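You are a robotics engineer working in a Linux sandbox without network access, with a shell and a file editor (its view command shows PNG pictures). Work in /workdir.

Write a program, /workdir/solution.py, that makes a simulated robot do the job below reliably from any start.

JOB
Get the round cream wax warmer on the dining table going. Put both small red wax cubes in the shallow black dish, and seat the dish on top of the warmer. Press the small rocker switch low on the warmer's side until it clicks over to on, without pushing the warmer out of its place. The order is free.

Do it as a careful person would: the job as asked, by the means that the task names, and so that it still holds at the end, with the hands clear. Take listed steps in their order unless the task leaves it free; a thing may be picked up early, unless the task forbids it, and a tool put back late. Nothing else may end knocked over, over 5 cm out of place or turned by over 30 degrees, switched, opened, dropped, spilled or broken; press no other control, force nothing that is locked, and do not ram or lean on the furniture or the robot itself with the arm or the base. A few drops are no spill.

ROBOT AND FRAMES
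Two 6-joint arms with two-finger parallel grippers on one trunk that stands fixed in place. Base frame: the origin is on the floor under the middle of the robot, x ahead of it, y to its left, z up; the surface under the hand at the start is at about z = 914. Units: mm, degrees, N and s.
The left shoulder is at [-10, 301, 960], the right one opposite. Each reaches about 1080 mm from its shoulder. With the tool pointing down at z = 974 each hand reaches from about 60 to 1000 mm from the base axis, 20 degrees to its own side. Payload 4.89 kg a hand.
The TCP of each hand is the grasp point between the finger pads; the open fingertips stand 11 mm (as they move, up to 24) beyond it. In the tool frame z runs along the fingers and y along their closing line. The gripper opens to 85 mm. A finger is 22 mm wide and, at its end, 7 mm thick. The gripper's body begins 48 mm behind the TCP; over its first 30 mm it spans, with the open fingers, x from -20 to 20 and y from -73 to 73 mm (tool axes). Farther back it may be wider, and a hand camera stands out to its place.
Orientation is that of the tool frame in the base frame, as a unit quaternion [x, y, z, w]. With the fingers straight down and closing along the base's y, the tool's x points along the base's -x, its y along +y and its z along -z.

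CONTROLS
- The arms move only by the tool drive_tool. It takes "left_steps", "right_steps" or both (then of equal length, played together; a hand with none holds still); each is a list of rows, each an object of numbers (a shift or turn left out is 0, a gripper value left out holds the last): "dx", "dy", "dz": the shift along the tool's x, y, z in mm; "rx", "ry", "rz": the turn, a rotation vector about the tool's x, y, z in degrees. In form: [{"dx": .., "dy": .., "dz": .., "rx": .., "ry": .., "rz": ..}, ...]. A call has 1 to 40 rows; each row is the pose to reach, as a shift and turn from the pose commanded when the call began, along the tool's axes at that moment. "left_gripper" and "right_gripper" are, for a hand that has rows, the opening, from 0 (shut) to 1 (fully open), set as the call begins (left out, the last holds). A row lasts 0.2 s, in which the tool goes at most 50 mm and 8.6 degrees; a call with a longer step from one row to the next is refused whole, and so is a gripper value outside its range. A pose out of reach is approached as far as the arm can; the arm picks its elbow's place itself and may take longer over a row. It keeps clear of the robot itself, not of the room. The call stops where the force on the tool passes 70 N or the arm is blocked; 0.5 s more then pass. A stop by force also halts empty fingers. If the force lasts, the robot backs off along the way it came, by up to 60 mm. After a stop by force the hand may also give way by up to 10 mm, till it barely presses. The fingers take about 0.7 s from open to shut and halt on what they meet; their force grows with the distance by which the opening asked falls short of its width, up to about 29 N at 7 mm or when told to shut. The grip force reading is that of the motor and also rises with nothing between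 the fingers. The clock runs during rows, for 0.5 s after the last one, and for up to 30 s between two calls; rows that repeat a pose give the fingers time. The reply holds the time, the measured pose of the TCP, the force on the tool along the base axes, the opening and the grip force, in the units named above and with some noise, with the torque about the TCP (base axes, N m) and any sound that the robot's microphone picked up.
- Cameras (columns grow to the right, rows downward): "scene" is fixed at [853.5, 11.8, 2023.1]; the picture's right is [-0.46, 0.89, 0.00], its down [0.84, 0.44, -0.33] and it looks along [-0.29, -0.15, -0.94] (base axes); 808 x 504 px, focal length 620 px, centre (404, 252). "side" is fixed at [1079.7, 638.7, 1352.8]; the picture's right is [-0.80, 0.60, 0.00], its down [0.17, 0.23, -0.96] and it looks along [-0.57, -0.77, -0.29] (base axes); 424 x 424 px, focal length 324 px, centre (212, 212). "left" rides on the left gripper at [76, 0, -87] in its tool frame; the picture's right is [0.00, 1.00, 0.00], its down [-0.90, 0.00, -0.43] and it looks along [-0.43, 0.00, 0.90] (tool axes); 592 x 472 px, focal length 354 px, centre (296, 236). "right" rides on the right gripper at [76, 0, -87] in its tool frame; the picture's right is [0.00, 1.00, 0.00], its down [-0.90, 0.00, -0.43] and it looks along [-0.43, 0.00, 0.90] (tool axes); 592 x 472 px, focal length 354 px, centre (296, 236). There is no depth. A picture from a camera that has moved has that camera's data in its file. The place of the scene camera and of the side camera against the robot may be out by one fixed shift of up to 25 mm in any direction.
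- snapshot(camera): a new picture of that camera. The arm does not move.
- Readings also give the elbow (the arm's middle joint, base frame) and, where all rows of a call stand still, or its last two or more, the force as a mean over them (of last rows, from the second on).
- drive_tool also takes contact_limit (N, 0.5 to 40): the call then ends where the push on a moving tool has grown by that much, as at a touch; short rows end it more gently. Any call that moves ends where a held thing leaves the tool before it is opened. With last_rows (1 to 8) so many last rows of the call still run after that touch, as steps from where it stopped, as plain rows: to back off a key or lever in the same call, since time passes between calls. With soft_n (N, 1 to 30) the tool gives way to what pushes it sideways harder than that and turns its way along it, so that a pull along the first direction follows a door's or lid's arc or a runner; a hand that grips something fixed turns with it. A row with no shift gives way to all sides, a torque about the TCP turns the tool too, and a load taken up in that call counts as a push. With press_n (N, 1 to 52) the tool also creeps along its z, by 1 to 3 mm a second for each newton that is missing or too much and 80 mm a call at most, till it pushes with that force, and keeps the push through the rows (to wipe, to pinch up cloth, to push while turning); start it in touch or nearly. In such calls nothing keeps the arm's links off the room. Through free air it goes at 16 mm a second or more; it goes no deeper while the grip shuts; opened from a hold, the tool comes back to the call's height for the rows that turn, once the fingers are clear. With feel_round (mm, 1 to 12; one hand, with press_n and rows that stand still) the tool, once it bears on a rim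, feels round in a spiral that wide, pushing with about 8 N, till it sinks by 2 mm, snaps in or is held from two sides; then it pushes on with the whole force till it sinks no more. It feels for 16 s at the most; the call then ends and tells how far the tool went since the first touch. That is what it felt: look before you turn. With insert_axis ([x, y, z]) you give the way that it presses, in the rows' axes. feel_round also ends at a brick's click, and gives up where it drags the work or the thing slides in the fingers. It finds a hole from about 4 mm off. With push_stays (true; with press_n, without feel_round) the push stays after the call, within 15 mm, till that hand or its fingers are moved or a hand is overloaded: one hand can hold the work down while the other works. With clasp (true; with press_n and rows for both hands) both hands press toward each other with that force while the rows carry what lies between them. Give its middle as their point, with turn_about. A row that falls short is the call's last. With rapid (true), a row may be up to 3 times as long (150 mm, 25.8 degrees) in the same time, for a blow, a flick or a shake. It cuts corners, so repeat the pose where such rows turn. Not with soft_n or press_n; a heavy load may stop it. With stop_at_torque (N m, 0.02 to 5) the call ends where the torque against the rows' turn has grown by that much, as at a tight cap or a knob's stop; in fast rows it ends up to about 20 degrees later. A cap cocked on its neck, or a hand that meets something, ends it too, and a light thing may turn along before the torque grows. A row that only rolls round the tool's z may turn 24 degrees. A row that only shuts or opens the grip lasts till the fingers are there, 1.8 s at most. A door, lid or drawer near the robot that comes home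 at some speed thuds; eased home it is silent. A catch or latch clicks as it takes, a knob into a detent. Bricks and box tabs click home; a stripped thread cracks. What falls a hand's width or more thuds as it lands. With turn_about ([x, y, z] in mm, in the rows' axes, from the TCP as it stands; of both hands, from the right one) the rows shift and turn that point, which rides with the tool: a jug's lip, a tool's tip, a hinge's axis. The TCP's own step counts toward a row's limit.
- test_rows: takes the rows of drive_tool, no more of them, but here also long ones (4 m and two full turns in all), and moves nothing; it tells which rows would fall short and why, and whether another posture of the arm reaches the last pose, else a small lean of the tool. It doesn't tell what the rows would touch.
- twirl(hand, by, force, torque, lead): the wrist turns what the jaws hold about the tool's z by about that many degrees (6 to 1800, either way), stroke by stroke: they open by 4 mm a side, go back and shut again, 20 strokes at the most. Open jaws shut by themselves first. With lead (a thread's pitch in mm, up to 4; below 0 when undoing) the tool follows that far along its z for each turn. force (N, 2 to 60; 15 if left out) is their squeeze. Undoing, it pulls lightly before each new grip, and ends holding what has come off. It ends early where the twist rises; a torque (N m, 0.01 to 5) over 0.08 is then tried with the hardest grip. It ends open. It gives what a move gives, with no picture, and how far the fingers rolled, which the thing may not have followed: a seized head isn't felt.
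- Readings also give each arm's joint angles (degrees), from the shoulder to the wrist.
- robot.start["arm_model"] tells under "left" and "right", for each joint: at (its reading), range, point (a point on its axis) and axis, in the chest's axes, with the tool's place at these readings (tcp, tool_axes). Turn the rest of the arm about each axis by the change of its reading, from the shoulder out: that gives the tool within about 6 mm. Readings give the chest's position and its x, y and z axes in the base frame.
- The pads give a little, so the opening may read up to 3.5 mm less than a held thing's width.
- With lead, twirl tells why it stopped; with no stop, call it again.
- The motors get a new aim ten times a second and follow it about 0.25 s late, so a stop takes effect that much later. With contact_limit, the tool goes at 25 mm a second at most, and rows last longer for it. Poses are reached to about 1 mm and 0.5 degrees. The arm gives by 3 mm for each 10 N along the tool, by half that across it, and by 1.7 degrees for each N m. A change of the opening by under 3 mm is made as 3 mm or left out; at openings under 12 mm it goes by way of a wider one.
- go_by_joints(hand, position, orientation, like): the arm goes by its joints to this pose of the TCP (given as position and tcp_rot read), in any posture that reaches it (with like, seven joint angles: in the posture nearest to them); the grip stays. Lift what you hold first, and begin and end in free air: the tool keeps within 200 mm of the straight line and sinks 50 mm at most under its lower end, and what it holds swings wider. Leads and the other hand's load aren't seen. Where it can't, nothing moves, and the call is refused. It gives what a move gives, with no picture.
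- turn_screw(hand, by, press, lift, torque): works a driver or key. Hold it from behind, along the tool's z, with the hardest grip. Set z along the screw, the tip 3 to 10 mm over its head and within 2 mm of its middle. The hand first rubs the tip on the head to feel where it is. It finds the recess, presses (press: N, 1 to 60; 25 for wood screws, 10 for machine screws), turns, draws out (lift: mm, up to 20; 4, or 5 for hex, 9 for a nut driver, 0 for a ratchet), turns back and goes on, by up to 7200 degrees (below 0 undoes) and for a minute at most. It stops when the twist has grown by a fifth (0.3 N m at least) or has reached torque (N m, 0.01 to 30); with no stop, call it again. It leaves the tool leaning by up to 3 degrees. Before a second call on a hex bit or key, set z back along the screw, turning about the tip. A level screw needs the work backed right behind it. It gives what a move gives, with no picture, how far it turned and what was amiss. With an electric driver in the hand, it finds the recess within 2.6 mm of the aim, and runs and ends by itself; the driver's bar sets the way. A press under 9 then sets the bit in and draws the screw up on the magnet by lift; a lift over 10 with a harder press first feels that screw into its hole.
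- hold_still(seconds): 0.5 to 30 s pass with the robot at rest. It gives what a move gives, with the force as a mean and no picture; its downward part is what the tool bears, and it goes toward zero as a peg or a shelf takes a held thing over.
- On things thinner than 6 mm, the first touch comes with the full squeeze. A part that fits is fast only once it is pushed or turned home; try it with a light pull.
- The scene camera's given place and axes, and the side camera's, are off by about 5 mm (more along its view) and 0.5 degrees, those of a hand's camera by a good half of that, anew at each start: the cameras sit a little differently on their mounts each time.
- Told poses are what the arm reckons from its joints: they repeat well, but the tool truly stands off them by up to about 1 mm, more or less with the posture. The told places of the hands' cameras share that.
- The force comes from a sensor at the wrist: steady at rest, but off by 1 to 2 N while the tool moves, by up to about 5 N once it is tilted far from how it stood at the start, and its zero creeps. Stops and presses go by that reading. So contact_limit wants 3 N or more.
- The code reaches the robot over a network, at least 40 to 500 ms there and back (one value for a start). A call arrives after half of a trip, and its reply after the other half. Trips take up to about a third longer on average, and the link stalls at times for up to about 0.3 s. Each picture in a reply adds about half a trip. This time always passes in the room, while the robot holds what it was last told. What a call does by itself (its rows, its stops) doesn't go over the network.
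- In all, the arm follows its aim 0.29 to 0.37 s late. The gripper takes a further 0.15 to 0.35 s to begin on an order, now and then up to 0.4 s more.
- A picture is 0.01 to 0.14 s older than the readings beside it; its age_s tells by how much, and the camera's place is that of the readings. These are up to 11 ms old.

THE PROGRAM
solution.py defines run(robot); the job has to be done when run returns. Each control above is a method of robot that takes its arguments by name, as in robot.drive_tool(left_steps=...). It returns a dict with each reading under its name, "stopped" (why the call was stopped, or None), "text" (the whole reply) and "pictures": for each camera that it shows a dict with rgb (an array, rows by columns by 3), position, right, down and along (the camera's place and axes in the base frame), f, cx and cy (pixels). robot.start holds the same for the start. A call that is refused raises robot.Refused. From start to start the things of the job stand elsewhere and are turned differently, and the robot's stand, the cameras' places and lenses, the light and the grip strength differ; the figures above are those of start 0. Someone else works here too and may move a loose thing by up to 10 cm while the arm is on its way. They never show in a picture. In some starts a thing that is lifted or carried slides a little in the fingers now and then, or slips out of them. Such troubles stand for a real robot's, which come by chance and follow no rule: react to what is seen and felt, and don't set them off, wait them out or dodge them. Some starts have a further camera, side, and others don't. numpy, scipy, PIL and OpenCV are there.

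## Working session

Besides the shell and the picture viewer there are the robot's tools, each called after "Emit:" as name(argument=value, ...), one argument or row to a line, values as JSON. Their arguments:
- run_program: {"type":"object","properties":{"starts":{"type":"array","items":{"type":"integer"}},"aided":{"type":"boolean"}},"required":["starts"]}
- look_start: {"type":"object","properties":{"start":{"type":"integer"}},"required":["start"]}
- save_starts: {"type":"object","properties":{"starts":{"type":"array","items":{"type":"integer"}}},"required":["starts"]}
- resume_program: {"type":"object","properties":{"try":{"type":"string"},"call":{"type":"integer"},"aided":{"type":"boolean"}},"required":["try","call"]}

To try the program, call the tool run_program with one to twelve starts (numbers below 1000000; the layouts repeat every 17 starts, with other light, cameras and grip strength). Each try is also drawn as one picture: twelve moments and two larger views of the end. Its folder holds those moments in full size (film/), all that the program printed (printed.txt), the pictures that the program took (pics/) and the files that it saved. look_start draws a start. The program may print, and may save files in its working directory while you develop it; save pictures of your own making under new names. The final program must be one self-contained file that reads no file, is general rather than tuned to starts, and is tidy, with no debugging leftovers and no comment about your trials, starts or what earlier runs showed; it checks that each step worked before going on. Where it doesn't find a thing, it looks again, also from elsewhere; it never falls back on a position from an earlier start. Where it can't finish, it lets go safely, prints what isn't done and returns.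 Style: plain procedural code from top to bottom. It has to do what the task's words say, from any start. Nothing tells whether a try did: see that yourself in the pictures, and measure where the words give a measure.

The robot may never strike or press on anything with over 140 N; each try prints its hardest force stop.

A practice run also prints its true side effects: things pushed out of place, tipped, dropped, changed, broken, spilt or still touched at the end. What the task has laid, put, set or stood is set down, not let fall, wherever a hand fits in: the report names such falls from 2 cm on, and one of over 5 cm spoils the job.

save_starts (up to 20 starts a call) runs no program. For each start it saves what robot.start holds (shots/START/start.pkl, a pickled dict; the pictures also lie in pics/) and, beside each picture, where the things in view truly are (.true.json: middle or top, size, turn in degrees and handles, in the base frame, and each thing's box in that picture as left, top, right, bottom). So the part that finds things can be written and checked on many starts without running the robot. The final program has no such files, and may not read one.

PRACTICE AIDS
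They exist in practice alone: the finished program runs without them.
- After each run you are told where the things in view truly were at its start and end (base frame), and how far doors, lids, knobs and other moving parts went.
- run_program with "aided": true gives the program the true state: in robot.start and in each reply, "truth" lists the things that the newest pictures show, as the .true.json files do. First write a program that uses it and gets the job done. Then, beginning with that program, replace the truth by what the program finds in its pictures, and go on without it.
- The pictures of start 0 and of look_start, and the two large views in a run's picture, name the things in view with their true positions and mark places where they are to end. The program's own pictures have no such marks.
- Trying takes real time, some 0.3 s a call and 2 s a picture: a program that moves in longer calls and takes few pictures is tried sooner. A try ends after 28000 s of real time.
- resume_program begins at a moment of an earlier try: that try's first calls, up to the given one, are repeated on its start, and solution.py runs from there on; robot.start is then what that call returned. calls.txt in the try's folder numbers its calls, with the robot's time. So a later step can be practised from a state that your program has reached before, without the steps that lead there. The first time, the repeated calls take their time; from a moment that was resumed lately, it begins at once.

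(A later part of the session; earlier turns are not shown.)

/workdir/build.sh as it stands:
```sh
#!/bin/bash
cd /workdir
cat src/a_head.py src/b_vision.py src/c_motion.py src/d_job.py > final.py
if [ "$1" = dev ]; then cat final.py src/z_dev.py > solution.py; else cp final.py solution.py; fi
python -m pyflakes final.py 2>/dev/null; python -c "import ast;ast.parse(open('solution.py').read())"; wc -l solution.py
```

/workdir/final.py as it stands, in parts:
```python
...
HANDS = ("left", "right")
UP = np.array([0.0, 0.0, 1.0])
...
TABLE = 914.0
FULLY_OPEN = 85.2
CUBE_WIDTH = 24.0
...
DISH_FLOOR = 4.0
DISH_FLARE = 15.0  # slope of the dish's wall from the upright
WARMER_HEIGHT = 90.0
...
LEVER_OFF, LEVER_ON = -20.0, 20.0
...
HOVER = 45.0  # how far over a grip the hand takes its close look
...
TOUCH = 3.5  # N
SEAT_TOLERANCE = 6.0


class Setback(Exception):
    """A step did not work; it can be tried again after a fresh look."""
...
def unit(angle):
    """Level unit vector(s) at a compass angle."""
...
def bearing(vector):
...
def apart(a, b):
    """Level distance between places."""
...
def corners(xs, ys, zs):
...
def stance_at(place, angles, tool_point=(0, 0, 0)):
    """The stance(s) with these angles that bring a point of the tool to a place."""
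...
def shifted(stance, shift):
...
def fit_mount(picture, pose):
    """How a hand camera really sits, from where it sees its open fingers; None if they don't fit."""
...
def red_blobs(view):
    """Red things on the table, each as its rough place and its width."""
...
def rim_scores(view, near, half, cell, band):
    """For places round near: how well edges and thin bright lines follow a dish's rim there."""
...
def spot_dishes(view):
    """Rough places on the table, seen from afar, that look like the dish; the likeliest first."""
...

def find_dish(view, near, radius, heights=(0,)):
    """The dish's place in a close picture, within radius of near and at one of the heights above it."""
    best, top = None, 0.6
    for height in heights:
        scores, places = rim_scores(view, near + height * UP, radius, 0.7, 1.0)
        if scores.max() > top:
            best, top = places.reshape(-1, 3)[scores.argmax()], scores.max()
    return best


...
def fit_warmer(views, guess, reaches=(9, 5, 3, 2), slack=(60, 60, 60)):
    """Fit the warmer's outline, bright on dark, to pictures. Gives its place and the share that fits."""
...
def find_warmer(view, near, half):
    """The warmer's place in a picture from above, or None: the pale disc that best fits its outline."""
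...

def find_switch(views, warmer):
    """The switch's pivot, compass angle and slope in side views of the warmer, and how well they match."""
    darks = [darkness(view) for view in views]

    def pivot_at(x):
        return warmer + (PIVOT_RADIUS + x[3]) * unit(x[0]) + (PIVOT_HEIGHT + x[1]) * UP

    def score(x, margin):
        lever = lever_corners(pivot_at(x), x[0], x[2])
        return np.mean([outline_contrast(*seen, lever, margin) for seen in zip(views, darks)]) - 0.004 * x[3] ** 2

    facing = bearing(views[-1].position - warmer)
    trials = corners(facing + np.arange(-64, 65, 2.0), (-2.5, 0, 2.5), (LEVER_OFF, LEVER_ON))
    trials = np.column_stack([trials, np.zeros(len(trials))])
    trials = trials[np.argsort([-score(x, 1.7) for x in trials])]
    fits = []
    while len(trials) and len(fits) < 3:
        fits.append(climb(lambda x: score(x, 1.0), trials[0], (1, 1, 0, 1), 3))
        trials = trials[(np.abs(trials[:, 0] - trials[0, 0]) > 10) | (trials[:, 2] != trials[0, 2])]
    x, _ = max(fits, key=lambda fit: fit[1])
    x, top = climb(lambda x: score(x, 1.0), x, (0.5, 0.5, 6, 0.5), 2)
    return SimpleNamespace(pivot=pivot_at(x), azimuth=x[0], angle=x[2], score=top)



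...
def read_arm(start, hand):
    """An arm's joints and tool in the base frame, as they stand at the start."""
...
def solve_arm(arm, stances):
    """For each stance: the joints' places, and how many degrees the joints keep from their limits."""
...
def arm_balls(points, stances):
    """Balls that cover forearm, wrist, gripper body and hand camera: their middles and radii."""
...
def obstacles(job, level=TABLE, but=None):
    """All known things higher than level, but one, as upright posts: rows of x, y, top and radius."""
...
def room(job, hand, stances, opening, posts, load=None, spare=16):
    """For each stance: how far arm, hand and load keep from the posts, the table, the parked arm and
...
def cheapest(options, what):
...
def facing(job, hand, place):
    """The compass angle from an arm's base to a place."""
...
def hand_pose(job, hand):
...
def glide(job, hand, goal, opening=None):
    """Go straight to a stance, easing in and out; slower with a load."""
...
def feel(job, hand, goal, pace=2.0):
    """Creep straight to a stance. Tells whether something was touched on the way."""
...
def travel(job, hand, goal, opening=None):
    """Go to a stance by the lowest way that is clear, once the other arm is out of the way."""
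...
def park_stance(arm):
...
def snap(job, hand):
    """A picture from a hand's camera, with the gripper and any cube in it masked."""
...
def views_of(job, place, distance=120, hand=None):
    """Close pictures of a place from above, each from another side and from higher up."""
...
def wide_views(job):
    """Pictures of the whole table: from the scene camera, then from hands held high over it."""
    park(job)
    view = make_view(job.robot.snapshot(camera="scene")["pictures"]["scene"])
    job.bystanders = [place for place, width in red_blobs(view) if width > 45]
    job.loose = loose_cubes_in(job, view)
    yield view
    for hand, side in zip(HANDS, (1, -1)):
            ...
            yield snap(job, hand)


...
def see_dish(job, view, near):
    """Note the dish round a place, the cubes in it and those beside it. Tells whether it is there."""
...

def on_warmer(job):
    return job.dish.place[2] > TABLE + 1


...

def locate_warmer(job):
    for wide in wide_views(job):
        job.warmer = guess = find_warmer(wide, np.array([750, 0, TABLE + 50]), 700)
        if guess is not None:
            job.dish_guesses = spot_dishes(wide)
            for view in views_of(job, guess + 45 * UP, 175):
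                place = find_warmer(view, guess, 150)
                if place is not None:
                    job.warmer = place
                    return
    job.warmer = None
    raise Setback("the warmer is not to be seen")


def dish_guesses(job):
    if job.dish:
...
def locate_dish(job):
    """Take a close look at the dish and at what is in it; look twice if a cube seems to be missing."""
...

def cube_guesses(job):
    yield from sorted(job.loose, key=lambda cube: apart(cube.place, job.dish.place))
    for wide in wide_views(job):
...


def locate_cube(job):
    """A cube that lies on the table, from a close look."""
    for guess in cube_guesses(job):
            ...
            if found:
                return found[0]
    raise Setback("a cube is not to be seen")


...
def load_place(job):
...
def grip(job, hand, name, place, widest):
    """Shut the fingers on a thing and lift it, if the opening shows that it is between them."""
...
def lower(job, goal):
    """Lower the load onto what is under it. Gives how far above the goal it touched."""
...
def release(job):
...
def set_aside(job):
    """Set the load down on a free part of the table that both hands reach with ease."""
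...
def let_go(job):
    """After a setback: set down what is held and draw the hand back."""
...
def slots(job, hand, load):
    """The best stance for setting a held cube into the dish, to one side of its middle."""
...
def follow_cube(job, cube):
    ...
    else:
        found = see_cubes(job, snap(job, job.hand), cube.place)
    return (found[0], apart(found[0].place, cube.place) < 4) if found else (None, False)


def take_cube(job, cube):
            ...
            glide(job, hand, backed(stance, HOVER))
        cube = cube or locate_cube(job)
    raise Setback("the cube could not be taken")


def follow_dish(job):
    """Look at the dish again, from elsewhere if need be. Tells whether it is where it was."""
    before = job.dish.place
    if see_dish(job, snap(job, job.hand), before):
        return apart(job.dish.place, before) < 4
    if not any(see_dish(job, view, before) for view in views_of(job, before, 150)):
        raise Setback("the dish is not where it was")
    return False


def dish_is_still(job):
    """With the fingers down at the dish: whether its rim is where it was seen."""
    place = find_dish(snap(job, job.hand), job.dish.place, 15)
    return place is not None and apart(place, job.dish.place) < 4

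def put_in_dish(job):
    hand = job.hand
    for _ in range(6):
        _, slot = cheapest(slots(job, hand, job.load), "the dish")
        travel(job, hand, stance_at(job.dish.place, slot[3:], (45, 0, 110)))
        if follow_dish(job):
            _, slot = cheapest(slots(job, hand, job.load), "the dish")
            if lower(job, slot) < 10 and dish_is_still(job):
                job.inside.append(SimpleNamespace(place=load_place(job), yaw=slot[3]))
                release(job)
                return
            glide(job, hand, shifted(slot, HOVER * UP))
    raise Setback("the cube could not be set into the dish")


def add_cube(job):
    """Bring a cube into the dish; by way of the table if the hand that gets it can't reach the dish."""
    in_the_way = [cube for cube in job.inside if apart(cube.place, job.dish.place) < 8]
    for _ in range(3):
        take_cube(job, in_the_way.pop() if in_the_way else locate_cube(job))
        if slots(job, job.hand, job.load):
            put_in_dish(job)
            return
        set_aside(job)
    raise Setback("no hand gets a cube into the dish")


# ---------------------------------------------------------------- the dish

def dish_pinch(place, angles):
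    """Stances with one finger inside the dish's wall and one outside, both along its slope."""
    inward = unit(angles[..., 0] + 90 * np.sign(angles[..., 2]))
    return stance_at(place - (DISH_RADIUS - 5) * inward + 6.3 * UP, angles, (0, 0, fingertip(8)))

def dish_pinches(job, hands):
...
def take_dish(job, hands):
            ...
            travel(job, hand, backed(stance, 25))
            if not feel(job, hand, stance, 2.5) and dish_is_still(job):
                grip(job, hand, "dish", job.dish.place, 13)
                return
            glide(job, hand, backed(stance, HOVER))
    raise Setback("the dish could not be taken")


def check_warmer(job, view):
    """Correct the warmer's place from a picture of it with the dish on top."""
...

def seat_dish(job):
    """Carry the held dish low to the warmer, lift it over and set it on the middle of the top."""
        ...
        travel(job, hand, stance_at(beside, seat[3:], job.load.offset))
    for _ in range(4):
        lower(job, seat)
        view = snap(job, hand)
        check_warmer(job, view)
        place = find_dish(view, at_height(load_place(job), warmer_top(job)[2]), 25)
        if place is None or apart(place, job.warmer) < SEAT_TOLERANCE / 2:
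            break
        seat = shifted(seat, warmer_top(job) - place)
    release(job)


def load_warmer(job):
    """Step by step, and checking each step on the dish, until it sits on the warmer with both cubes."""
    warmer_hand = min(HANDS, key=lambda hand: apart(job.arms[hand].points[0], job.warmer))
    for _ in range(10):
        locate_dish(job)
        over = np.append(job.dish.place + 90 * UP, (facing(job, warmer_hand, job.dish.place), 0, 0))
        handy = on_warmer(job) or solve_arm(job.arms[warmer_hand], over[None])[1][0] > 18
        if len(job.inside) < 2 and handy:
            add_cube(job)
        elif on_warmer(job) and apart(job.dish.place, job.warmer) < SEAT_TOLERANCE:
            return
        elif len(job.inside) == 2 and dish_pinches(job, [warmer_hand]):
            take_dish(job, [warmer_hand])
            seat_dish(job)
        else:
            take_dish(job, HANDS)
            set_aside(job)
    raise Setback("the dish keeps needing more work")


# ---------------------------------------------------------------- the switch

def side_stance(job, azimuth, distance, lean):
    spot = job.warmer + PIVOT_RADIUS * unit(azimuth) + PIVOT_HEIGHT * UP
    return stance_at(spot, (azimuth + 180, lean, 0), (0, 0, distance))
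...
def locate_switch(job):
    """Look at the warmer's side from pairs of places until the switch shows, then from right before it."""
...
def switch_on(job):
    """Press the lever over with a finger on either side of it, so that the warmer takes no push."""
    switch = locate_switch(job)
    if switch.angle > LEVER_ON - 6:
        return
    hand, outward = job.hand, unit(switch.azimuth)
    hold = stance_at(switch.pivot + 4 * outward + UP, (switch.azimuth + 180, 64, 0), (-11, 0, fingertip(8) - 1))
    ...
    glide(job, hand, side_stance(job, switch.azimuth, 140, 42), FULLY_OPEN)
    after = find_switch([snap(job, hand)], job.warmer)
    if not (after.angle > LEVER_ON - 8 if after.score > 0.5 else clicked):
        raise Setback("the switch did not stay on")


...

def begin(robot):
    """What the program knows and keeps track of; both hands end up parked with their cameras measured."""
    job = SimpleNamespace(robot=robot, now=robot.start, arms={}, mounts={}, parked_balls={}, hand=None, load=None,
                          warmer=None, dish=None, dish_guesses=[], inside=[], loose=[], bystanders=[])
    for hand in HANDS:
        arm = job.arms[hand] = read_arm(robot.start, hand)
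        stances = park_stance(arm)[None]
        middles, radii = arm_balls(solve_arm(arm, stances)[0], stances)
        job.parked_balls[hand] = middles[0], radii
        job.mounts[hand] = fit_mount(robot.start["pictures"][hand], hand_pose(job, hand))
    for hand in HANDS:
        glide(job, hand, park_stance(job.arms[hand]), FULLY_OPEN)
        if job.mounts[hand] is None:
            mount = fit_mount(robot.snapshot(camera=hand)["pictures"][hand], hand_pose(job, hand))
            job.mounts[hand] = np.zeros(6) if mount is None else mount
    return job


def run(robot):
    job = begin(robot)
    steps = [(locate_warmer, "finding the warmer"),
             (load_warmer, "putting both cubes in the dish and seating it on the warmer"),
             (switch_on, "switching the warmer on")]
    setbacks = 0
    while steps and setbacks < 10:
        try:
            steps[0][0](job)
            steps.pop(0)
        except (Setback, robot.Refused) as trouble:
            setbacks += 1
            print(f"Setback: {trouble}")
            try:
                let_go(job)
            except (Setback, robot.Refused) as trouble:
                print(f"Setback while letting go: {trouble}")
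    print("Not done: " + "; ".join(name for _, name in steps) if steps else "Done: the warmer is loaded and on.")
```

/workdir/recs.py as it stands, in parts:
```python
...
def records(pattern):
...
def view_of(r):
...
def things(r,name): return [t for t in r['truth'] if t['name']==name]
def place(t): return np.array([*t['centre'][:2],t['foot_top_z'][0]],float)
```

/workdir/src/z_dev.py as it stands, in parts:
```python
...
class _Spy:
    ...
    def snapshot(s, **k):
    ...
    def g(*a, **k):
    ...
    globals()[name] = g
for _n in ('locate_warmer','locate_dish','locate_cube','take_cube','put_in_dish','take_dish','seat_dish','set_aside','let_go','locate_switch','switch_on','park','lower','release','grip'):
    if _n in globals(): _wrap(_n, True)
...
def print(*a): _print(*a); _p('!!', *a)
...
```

```bash
cd /workdir && cat > t8.py <<'EOF'
from recs import *
from final import *
np.set_printoptions(precision=1,suppress=True,linewidth=220)
for r in records('014*'):
    w=things(r,'wax warmer')
    if 'seat_dish' in r['stack']:
        v=view_of(r); p,s=fit_warmer([v],r['warmer'],slack=(60,60,.1))
        fs=[fit_warmer([v],r['warmer']+30*unit(a),slack=(60,60,.1))[1] for a in range(0,360,45)]
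        print(r['run'],r['n'],'seat',r['warmer'],p,round(s,2),place(w[0]) if w else None,np.array(fs)*10)
    if r['stack'][-1]=='switch_on':
        v=view_of(r); sw=things(r,'wax warmer switch'); f=find_switch([v],r['warmer'])
        print(r['run'],r['n'],'switch',round(f.azimuth),round(f.angle),round(f.score,2),'cam az',round(bearing(v.position-r['warmer'])),sw and sw[0]['now'],r['file'])
EOF
python t8.py
```

```text
014_start10 25 seat [ 948.8 -428.9  978.2] [ 949.1 -430.2  978.1] 0.37 [ 950. -431.  977.] [0.9 0.6 0.8 0.2 1.  0.9 0.4 0.9]
014_start10 26 seat [ 949.1 -430.2  978.1] [ 949.1 -430.2  978.1] 0.39 [ 950. -431.  977.] [1.2 0.4 0.4 0.2 0.3 0.4 0.7 0.7]
014_start10 31 switch 158 20 0.69 cam az 159 40.0 runs/014_start10/pics/130_right.png
014_start11 18 seat [ 900.1 -478.8  977.7] [ 899.4 -480.2  977.7] 0.42 [ 900. -480.  977.] [1.1 0.4 0.6 0.6 0.8 0.6 0.7 0.8]
014_start11 23 switch 223 -20 0.64 cam az 159 40.0 runs/014_start11/pics/093_right.png
014_start12 23 seat [ 949.  -479.9  976.6] [ 949.4 -481.8  976.6] 0.37 [ 950. -480.  977.] [1.1 0.6 0.6 0.1 0.6 0.4 0.4 0.4]
014_start12 24 seat [ 949.4 -481.8  976.6] [ 949.1 -481.9  976.6] 0.29 [ 950. -480.  977.] [1.2 0.3 0.8 0.4 0.6 0.3 0.8 0.3]
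014_start12 28 seat [ 949.4 -481.8  976.6] [ 949.2 -481.8  976.6] 0.39 [ 950. -480.  977.] [1.3 0.6 0.4 0.3 0.2 0.4 0.6 0.3]
014_start12 29 seat [ 949.2 -481.8  976.6] [ 948.7 -482.   976.5] 0.34 [ 950. -480.  977.] [1.3 0.3 0.8 0.3 0.9 0.4 0.9 0.3]
014_start12 33 seat [ 948.7 -482.   976.5] [ 949.1 -481.7  976.5] 0.38 [ 950. -481.  977.] [1.3 0.4 0.7 0.4 0.2 0.3 0.8 0.2]
014_start12 34 seat [ 949.1 -481.7  976.5] [ 949.2 -481.8  976.5] 0.31 [ 950. -481.  977.] [1.3 0.2 0.6 0.2 0.8 0.3 0.4 0.3]
014_start12 38 seat [ 949.2 -481.8  976.5] [ 949.4 -481.7  976.5] 0.39 [ 950. -481.  977.] [1.2 0.6 0.7 0.2 0.2 0.2 0.7 0.2]
014_start12 39 seat [ 949.4 -481.7  976.5] [ 948.9 -481.9  976.5] 0.38 [ 950. -481.  977.] [1.2 0.4 0.4 0.3 0.7 0.6 1.2 0.2]
014_start12 43 seat [ 948.9 -481.9  976.5] [ 949.4 -482.   976.5] 0.38 [ 950. -481.  977.] [1.3 0.6 0.7 0.4 0.2 0.3 0.2 0.4]
014_start12 44 seat [ 949.4 -482.   976.5] [ 949.4 -482.1  976.5] 0.3 [ 950. -481.  977.] [1.3 0.2 0.3 0.2 0.8 0.4 1.4 0.3]
014_start12 48 seat [ 949.4 -482.   976.5] [ 949.3 -482.   976.5] 0.4 [ 950. -481.  977.] [1.3 0.4 0.7 0.2 0.7 0.6 0.4 0.2]
014_start12 49 seat [ 949.3 -482.   976.5] [ 948.7 -482.1  976.4] 0.37 [ 950. -481.  977.] [1.3 0.4 0.3 0.4 0.8 0.3 0.6 0.2]
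014_start12 53 seat [ 948.7 -482.1  976.4] [ 950.2 -480.8  976.5] 0.44 [ 950. -481.  977.] [0.8 0.4 1.  0.6 0.4 0.2 0.6 4.3]
014_start12 54 seat [ 950.2 -480.8  976.5] [ 950.2 -480.7  976.4] 0.32 [ 950. -481.  977.] [0.2 0.4 0.9 0.6 0.3 0.4 1.  0.2]
014_start12 58 seat [ 950.2 -480.7  976.4] [ 949.2 -482.1  976.4] 0.42 [ 950. -481.  977.] [1.3 0.6 0.6 0.2 0.2 0.3 0.6 0.3]
014_start12 59 seat [ 949.2 -482.1  976.4] [ 949.  -482.2  976.4] 0.34 [ 950. -481.  977.] [1.2 0.4 0.6 0.3 0.6 0.3 0.4 0.2]
014_start12 63 seat [ 949.  -482.2  976.4] [ 949.5 -482.1  976.4] 0.34 [ 950. -481.  977.] [1.1 0.7 0.4 0.3 2.4 0.6 0.4 0.3]
014_start12 68 switch 159 20 0.68 cam az 159 40.0 runs/014_start12/pics/268_right.png
014_start13 22 seat [ 898.5 -429.8  977.9] [ 899.  -432.2  977.9] 0.41 [ 900. -430.  977.] [1.2 0.4 0.4 0.6 0.6 0.6 0.9 0.9]
014_start13 23 seat [ 899.  -432.2  977.9] [ 898.8 -432.1  977.9] 0.38 [ 900. -430.  977.] [1.3 0.4 0.3 0.3 0.8 0.4 0.8 0.8]
014_start13 28 switch 158 20 0.67 cam az 159 40.0 runs/014_start13/pics/114_right.png
014_start14 21 seat [ 950.8 -430.9  978.6] [ 948.9 -431.2  978.6] 0.38 [ 950. -430.  977.] [0.6 0.4 0.7 1.  0.6 0.4 0.7 4. ]
014_start14 26 switch 158 20 0.86 cam az 159 40.0 runs/014_start14/pics/117_right.png
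014_start15 18 seat [ 899.5 -429.7  979. ] [ 899.7 -429.3  978.9] 0.38 [ 900. -430.  977.] [0.2 0.4 0.6 1.1 0.6 0.3 0.2 4. ]
014_start15 23 switch 159 20 0.63 cam az 160 39.7 runs/014_start15/pics/098_right.png
014_start16 20 seat [ 898.9 -429.2  977.5] [ 900.4 -429.1  977.5] 0.37 [ 900. -430.  977.] [3.6 0.3 0.6 0.9 0.7 0.6 0.3 3.7]
014_start16 21 seat [ 900.4 -429.1  977.5] [ 900.3 -429.1  977.4] 0.32 [ 900. -430.  977.] [0.1 0.3 0.4 1.  0.6 0.6 0.3 3.2]
014_start16 25 seat [ 900.3 -429.1  977.4] [ 900.6 -429.4  977.4] 0.37 [ 900. -430.  977.] [3.7 0.4 0.6 0.8 3.6 0.8 0.6 0.2]
014_start16 26 seat [ 900.6 -429.4  977.4] [ 900.3 -429.1  977.4] 0.32 [ 900. -430.  977.] [0.3 0.3 0.4 1.2 0.6 0.3 0.3 0.2]
014_start16 31 switch 160 23 0.69 cam az 161 40.0 runs/014_start16/pics/123_right.png
014_start6 18 seat [ 898.4 -480.1  979.4] [ 899.4 -478.8  979.4] 0.37 [ 900. -480.  977.] [0.2 0.6 0.6 1.  0.4 0.4 0.2 0.2]
014_start6 23 switch 162 20 0.53 cam az 162 40.0 runs/014_start6/pics/093_right.png
014_start7 23 seat [ 898.4 -429.   977.5] [ 901.4 -428.9  977.5] 0.34 [ 900. -430.  977.] [0.3 0.4 0.6 1.  0.6 0.3 0.4 0.6]
014_start7 24 seat [ 901.4 -428.9  977.5] [ 901.3 -429.2  977.5] 0.41 [ 900. -431.  977.] [0.4 0.7 0.4 0.8 0.7 0.4 0.4 3.9]
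014_start7 29 switch 161 20 0.77 cam az 161 40.0 runs/014_start7/pics/121_right.png
014_start8 18 seat [ 900.  -479.5  976.9] [ 901.2 -479.7  976.9] 0.4 [ 900. -480.  977.] [3.  0.9 0.4 0.8 0.6 0.7 0.3 4. ]
014_start8 19 seat [ 901.2 -479.7  976.9] [ 901.3 -479.1  976.8] 0.33 [ 900. -480.  977.] [0.1 0.9 1.  1.2 0.4 0.3 0.7 0.2]
014_start8 23 seat [ 901.3 -479.1  976.8] [ 901.4 -479.7  976.8] 0.39 [ 900. -480.  977.] [0.2 0.6 1.  0.8 0.4 0.2 0.3 3.8]
014_start8 24 seat [ 901.4 -479.7  976.8] [ 901.9 -479.7  975.8] 0.34 [ 900. -481.  977.] [0.2 0.6 0.6 0.9 0.4 0.3 0.3 0.2]
014_start8 25 seat [ 901.9 -479.7  975.8] [ 901.7 -479.6  975.8] 0.31 [ 900. -481.  977.] [3.2 0.3 1.2 0.8 0.3 0.4 0.4 0.3]
014_start8 29 seat [ 901.7 -479.6  975.8] [ 901.8 -479.9  975.8] 0.36 [ 900. -481.  977.] [0.2 0.3 0.3 0.9 0.4 0.4 0.4 3.7]
014_start8 30 seat [ 901.8 -479.9  975.8] [ 901.8 -479.8  975.8] 0.33 [ 900. -481.  977.] [0.2 0.3 1.7 1.  0.4 0.6 0.3 0.3]
014_start8 35 switch 159 20 0.76 cam az 160 40.0 runs/014_start8/pics/144_right.png
014_start9 18 seat [ 849.5 -479.9  978.2] [ 849.2 -479.5  978.2] 0.37 [ 850. -481.  977.] [0.2 0.3 0.6 0.7 0.2 0.9 0.7 0.2]
014_start9 23 switch 160 20 0.69 cam az 160 40.0 runs/014_start9/pics/097_right.png
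```

```bash
cd /workdir && python - <<'EOF'
import re
def sub(path, old, new, count=1):
    s=open(path).read()
    assert s.count(old)>=1, (path, old[:60])
    assert count!=1 or s.count(old)==1, ('multi', path, old[:60])
    open(path,'w').write(s.replace(old,new))
A,B,C,D='src/a_head.py','src/b_vision.py','src/c_motion.py','src/d_job.py'
sub(A,"DISH_FLARE = 15.0","DISH_FLARE = 13.0")
sub(A,"SEAT_TOLERANCE = 6.0\n","STILL = 5.0  # two looks at a thing that lies still agree within this\nSEAT_TOLERANCE = 7.0\n")
sub(B,'''def find_dish(view, near, radius, heights=(0,)):
    """The dish's place in a close picture, within radius of near and at one of the heights above it."""
    best, top = None, 0.6
    for height in heights:
        scores, places = rim_scores(view, near + height * UP, radius, 0.7, 1.0)
        if scores.max() > top:
            best, top = places.reshape(-1, 3)[scores.argmax()], scores.max()
    return best
''','''def find_dish(view, near, radius, least=0.6):
    """The dish's place in a close picture, within radius of near and at its height, or None."""
    scores, places = rim_scores(view, near, radius, 0.7, 1.0)
    return places.reshape(-1, 3)[scores.argmax()] if scores.max() > least else None
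''')
sub(B,'''def find_switch(views, warmer):
    """The switch's pivot, compass angle and slope in side views of the warmer, and how well they match."""''',
'''def find_switch(views, warmer, spread=64):
    """The switch's pivot, compass angle and slope in side views of the warmer, and how well they match.
    It is sought within spread degrees of the side that the last view faces."""''')
sub(B,'''    facing = bearing(views[-1].position - warmer)
    trials = corners(facing + np.arange(-64, 65, 2.0), (-2.5, 0, 2.5), (LEVER_OFF, LEVER_ON))
    trials = np.column_stack([trials, np.zeros(len(trials))])
''','''    azimuths = bearing(views[-1].position - warmer) + np.arange(-spread, spread + 1, 2.0)
    trials = np.insert(corners(azimuths, (-2.5, 0, 2.5), (LEVER_OFF, LEVER_ON)), 3, 0, 1)
''')
sub(D,'''    job.bystanders = [place for place, width in red_blobs(view) if width > 45]
''','''    job.bystanders = [place for place, width in red_blobs(view) if width > 52]
''')
sub(D,'''def on_warmer(job):
    return job.dish.place[2] > TABLE + 1
''','''def on_warmer(job):
    return job.dish is not None and job.dish.place[2] > TABLE + 1
''')
sub(D,'''def locate_warmer(job):
    for wide in wide_views(job):
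        job.warmer = guess = find_warmer(wide, np.array([750, 0, TABLE + 50]), 700)
        if guess is not None:
            job.dish_guesses = spot_dishes(wide)
            for view in views_of(job, guess + 45 * UP, 175):
                place = find_warmer(view, guess, 150)
                if place is not None:
                    job.warmer = place
                    return
    job.warmer = None
    raise Setback("the warmer is not to be seen")
''','''def locate_warmer(job):
    """Spot the warmer from afar, then take its place from a close look."""
    known = job.warmer
    for wide in wide_views(job):
        guess = find_warmer(wide, np.array([750, 0, TABLE + 50]), 700)
        if guess is not None:
            job.warmer, job.dish_guesses = guess, spot_dishes(wide)
            for view in views_of(job, guess + 45 * UP, 175):
                place = find_warmer(view, guess, 150)
                if place is not None:
                    job.warmer = place
                    return
            job.warmer = known
    raise Setback("the warmer is not to be seen")
''')
sub(D,'''    """A cube that lies on the table, from a close look."""''','''    """A cube that lies on the table, from a close look; None if no picture shows one."""''')
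sub(D,'''                return found[0]
    raise Setback("a cube is not to be seen")
''','''                return found[0]
    return None
''')
sub(D,"apart(found[0].place, cube.place) < 4)","apart(found[0].place, cube.place) < STILL)")
sub(D,'''        cube = cube or locate_cube(job)
    raise Setback("the cube could not be taken")
''','''        cube = cube or locate_cube(job)
        if cube is None:
            break
    raise Setback("the cube could not be taken")
''')
s=open(D).read()
a=s.index("def follow_dish(job):"); b=s.index("# ---------------------------------------------------------------- the dish")
s=s[:a]+'''def put_in_dish(job):
    hand = job.hand
    for _ in range(6):
        _, slot = cheapest(slots(job, hand, job.load), "the dish")
        look = stance_at(job.dish.place, slot[3:], (48, 0, 75))
        clear = room(job, hand, look[None], CUBE_WIDTH, obstacles(job), job.load)[0] > 5
        travel(job, hand, look if clear else shifted(slot, HOVER * UP))
        if follow_dish(job):
            _, slot = cheapest(slots(job, hand, job.load), "the dish")
            if lower(job, slot) < 10:
                job.inside.append(SimpleNamespace(place=load_place(job), yaw=slot[3]))
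                release(job)
                return
            glide(job, hand, shifted(slot, HOVER * UP))
    raise Setback("the cube could not be set into the dish")


def add_cube(job):
    """Bring a cube into the dish, or to the middle of the table if the hand that gets it can't reach
    the dish. One in the very middle of the dish has to make room first. Tells whether there was a cube."""
    in_the_way = [cube for cube in job.inside if apart(cube.place, job.dish.place) < 8]
    cube = in_the_way[0] if in_the_way else locate_cube(job)
    if cube is None:
        return False
    take_cube(job, cube)
    if slots(job, job.hand, job.load):
        put_in_dish(job)
    else:
        set_aside(job)
    return True


'''+s[b:]
s=s.replace('''def cube_guesses(job):''','''def follow_dish(job):
    """Look at the dish again, from elsewhere if need be. Tells whether it is where it was."""
    before, inside = job.dish.place, job.inside
    for view in itertools.chain([snap(job, job.hand)], views_of(job, before, 150)):
        if see_dish(job, view, before):
            shift = job.dish.place - before
            if len(job.inside) < len(inside):  # the hand hides a cube
                job.inside = [SimpleNamespace(place=cube.place + shift, yaw=cube.yaw) for cube in inside]
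            return np.linalg.norm(shift) < STILL
    raise Setback("the dish is not where it was")


def cube_guesses(job):''')
s=s.replace('''            if not feel(job, hand, stance, 2.5) and dish_is_still(job):
                grip(job, hand, "dish", job.dish.place, 13)
                return
''','''            if not feel(job, hand, stance, 2.5):
                place = find_dish(snap(job, hand), job.dish.place, 15, least=0.5)
                if place is not None and apart(place, job.dish.place) < STILL:
                    grip(job, hand, "dish", job.dish.place, 13)
                    return
''')
a=s.index("def check_warmer(job, view):"); b=s.index("def seat_dish(job):")
s=s[:a]+s[b:]
a=s.index("    for _ in range(4):\n        lower(job, seat)"); b=s.index("# ---------------------------------------------------------------- the switch")
s=s[:a]+'''    lower(job, seat)
    place, share = fit_warmer([snap(job, hand)], job.warmer, slack=(60, 60, 0.1))
    if share < 0.22 or apart(place, job.warmer) > 15:
        raise Setback("the warmer is not where it was")
    job.warmer = place
    release(job)


def load_warmer(job):
    """Look at the dish and do what it needs next, until it sits on the warmer. Tells whether both
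    cubes are in it then."""
    if not on_warmer(job):
        locate_warmer(job)
    warmer_hand = min(HANDS, key=lambda hand: apart(job.arms[hand].points[0], job.warmer))
    cubes_about = True
    for _ in range(14):
        locate_dish(job)
        filled = len(job.inside) == 2 or not cubes_about
        over = np.append(job.dish.place + 90 * UP, (facing(job, warmer_hand, job.dish.place), 0, 0))
        handy = on_warmer(job) or solve_arm(job.arms[warmer_hand], over[None])[1][0] > 18
        if handy and not filled:
            cubes_about = add_cube(job)
        elif on_warmer(job) and apart(job.dish.place, job.warmer) < SEAT_TOLERANCE:
            return len(job.inside) == 2
        elif filled and dish_pinches(job, [warmer_hand]):
            take_dish(job, [warmer_hand])
            seat_dish(job)
        else:
            take_dish(job, HANDS)
            set_aside(job)
    raise Setback("the dish keeps needing more work")


'''+s[b:]
s=s.replace('''    switch = locate_switch(job)
    if switch.angle > LEVER_ON - 6:
        return
''','''    switch = locate_switch(job)
    if switch.angle > LEVER_ON - 6:
        return True
''')
s=s.replace('''    after = find_switch([snap(job, hand)], job.warmer)
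    if not (after.angle > LEVER_ON - 8 if after.score > 0.5 else clicked):
        raise Setback("the switch did not stay on")
''','''    after = find_switch([snap(job, hand)], job.warmer, spread=6)
    if not (after.angle > 0 if after.score > 0.5 else clicked):
        raise Setback("the switch did not stay on")
    return True
''')
a=s.index("def begin(robot):")
s=s[:a]+'''def begin(robot):
    """All that the program knows and keeps track of."""
    job = SimpleNamespace(robot=robot, now=robot.start, arms={}, mounts={}, parked_balls={}, hand=None, load=None,
                          warmer=None, dish=None, dish_guesses=[], inside=[], loose=[], bystanders=[])
    for hand in HANDS:
        arm = job.arms[hand] = read_arm(robot.start, hand)
        stances = park_stance(arm)[None]
        middles, radii = arm_balls(solve_arm(arm, stances)[0], stances)
        job.parked_balls[hand] = middles[0], radii
        job.mounts[hand] = fit_mount(robot.start["pictures"][hand], hand_pose(job, hand))
    return job


def get_ready(job):
    """Park both hands out of the scene camera's way, and measure any hand camera not yet measured."""
    for hand in HANDS:
        glide(job, hand, park_stance(job.arms[hand]), FULLY_OPEN)
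        if job.mounts[hand] is None:
            mount = fit_mount(job.robot.snapshot(camera=hand)["pictures"][hand], hand_pose(job, hand))
            job.mounts[hand] = np.zeros(6) if mount is None else mount
    return True


def carry_out(job, step):
    """Try a step, letting go safely after each setback. Tells whether it got done."""
    for _ in range(8):
        try:
            if not job.load:
                return step(job)
        except (Setback, job.robot.Refused) as trouble:
            print(f"Setback: {trouble}")
        try:
            let_go(job)
        except (Setback, job.robot.Refused) as trouble:
            print(f"Setback while letting go: {trouble}")
    return False


def run(robot):
    job = begin(robot)
    loaded = carry_out(job, get_ready) and carry_out(job, load_warmer)
    switched = on_warmer(job) and carry_out(job, switch_on)
    if not loaded:
        print("Not done: putting both cubes in the dish and seating it on the warmer.")
    if not switched:
        print("Not done: switching the warmer on.")
    if loaded and switched:
        print("Done: the dish sits on the warmer with both cubes in it, and the warmer is on.")
'''
open(D,'w').write(s)
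EOF
./build.sh dev; grep -h "red_blobs" runs/01[34]*/log.txt | grep -o "\], [0-9.]*\]" | tr -d '], ' | sort -n | uniq | tr '\n' ' '
cat > t9.py <<'EOF'
from recs import *
import final as F
from final import *
for r in records(__import__('sys').argv[1]):
    if r['stack'][-1]=='switch_on':
        v=view_of(r); sw=things(r,'wax warmer switch'); f=find_switch([v],r['warmer'],6)
        F.LEVER_ON=-20; g=find_switch([v],r['warmer'],6); F.LEVER_ON=20
        print(r['run'],r['n'],'switch',round(f.azimuth),round(f.angle),round(f.score,2),'| off only',round(g.angle),round(g.score,2),sw and sw[0]['now'])
EOF
python t9.py '014*'
```

```text
1252 solution.py
16.14 22.67 24.03 24.09 24.25 24.26 24.68 25.22 25.31 25.49 25.59 25.60 25.61 25.78 25.81 26.01 26.12 26.24 26.32 26.34 26.37 26.46 26.57 26.63 26.69 26.77 26.86 26.88 26.89 27.14 27.39 28.08 61.78 65.30 66.29 67.25 67.35 68.39 68.59 69.02 70.14 70.43 71.21 014_start10 31 switch 158 20 0.69 | off only -20 0.44 40.0
014_start11 23 switch 158 20 0.57 | off only 13 0.48 40.0
014_start12 68 switch 159 20 0.68 | off only 4 0.57 40.0
014_start13 28 switch 158 20 0.67 | off only 16 0.62 40.0
014_start14 26 switch 158 20 0.86 | off only 16 0.83 40.0
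014_start15 23 switch 159 20 0.63 | off only 10 0.53 39.7
014_start16 31 switch 160 23 0.69 | off only 16 0.6 40.0
014_start6 23 switch 162 20 0.53 | off only 4 0.53 40.0
014_start7 29 switch 161 20 0.77 | off only 10 0.69 40.0
014_start8 35 switch 159 20 0.76 | off only 10 0.65 40.0
014_start9 23 switch 160 20 0.69 | off only 13 0.64 40.0
```

```bash
cd /workdir && sed -i 's/after.score > 0.5 else clicked/after.score > 0.6 else clicked/' src/d_job.py && sed -i "s/'take_cube','put_in_dish'/'take_cube','follow_dish','put_in_dish'/" src/z_dev.py && ./build.sh dev
```

```text
1252 solution.py
```

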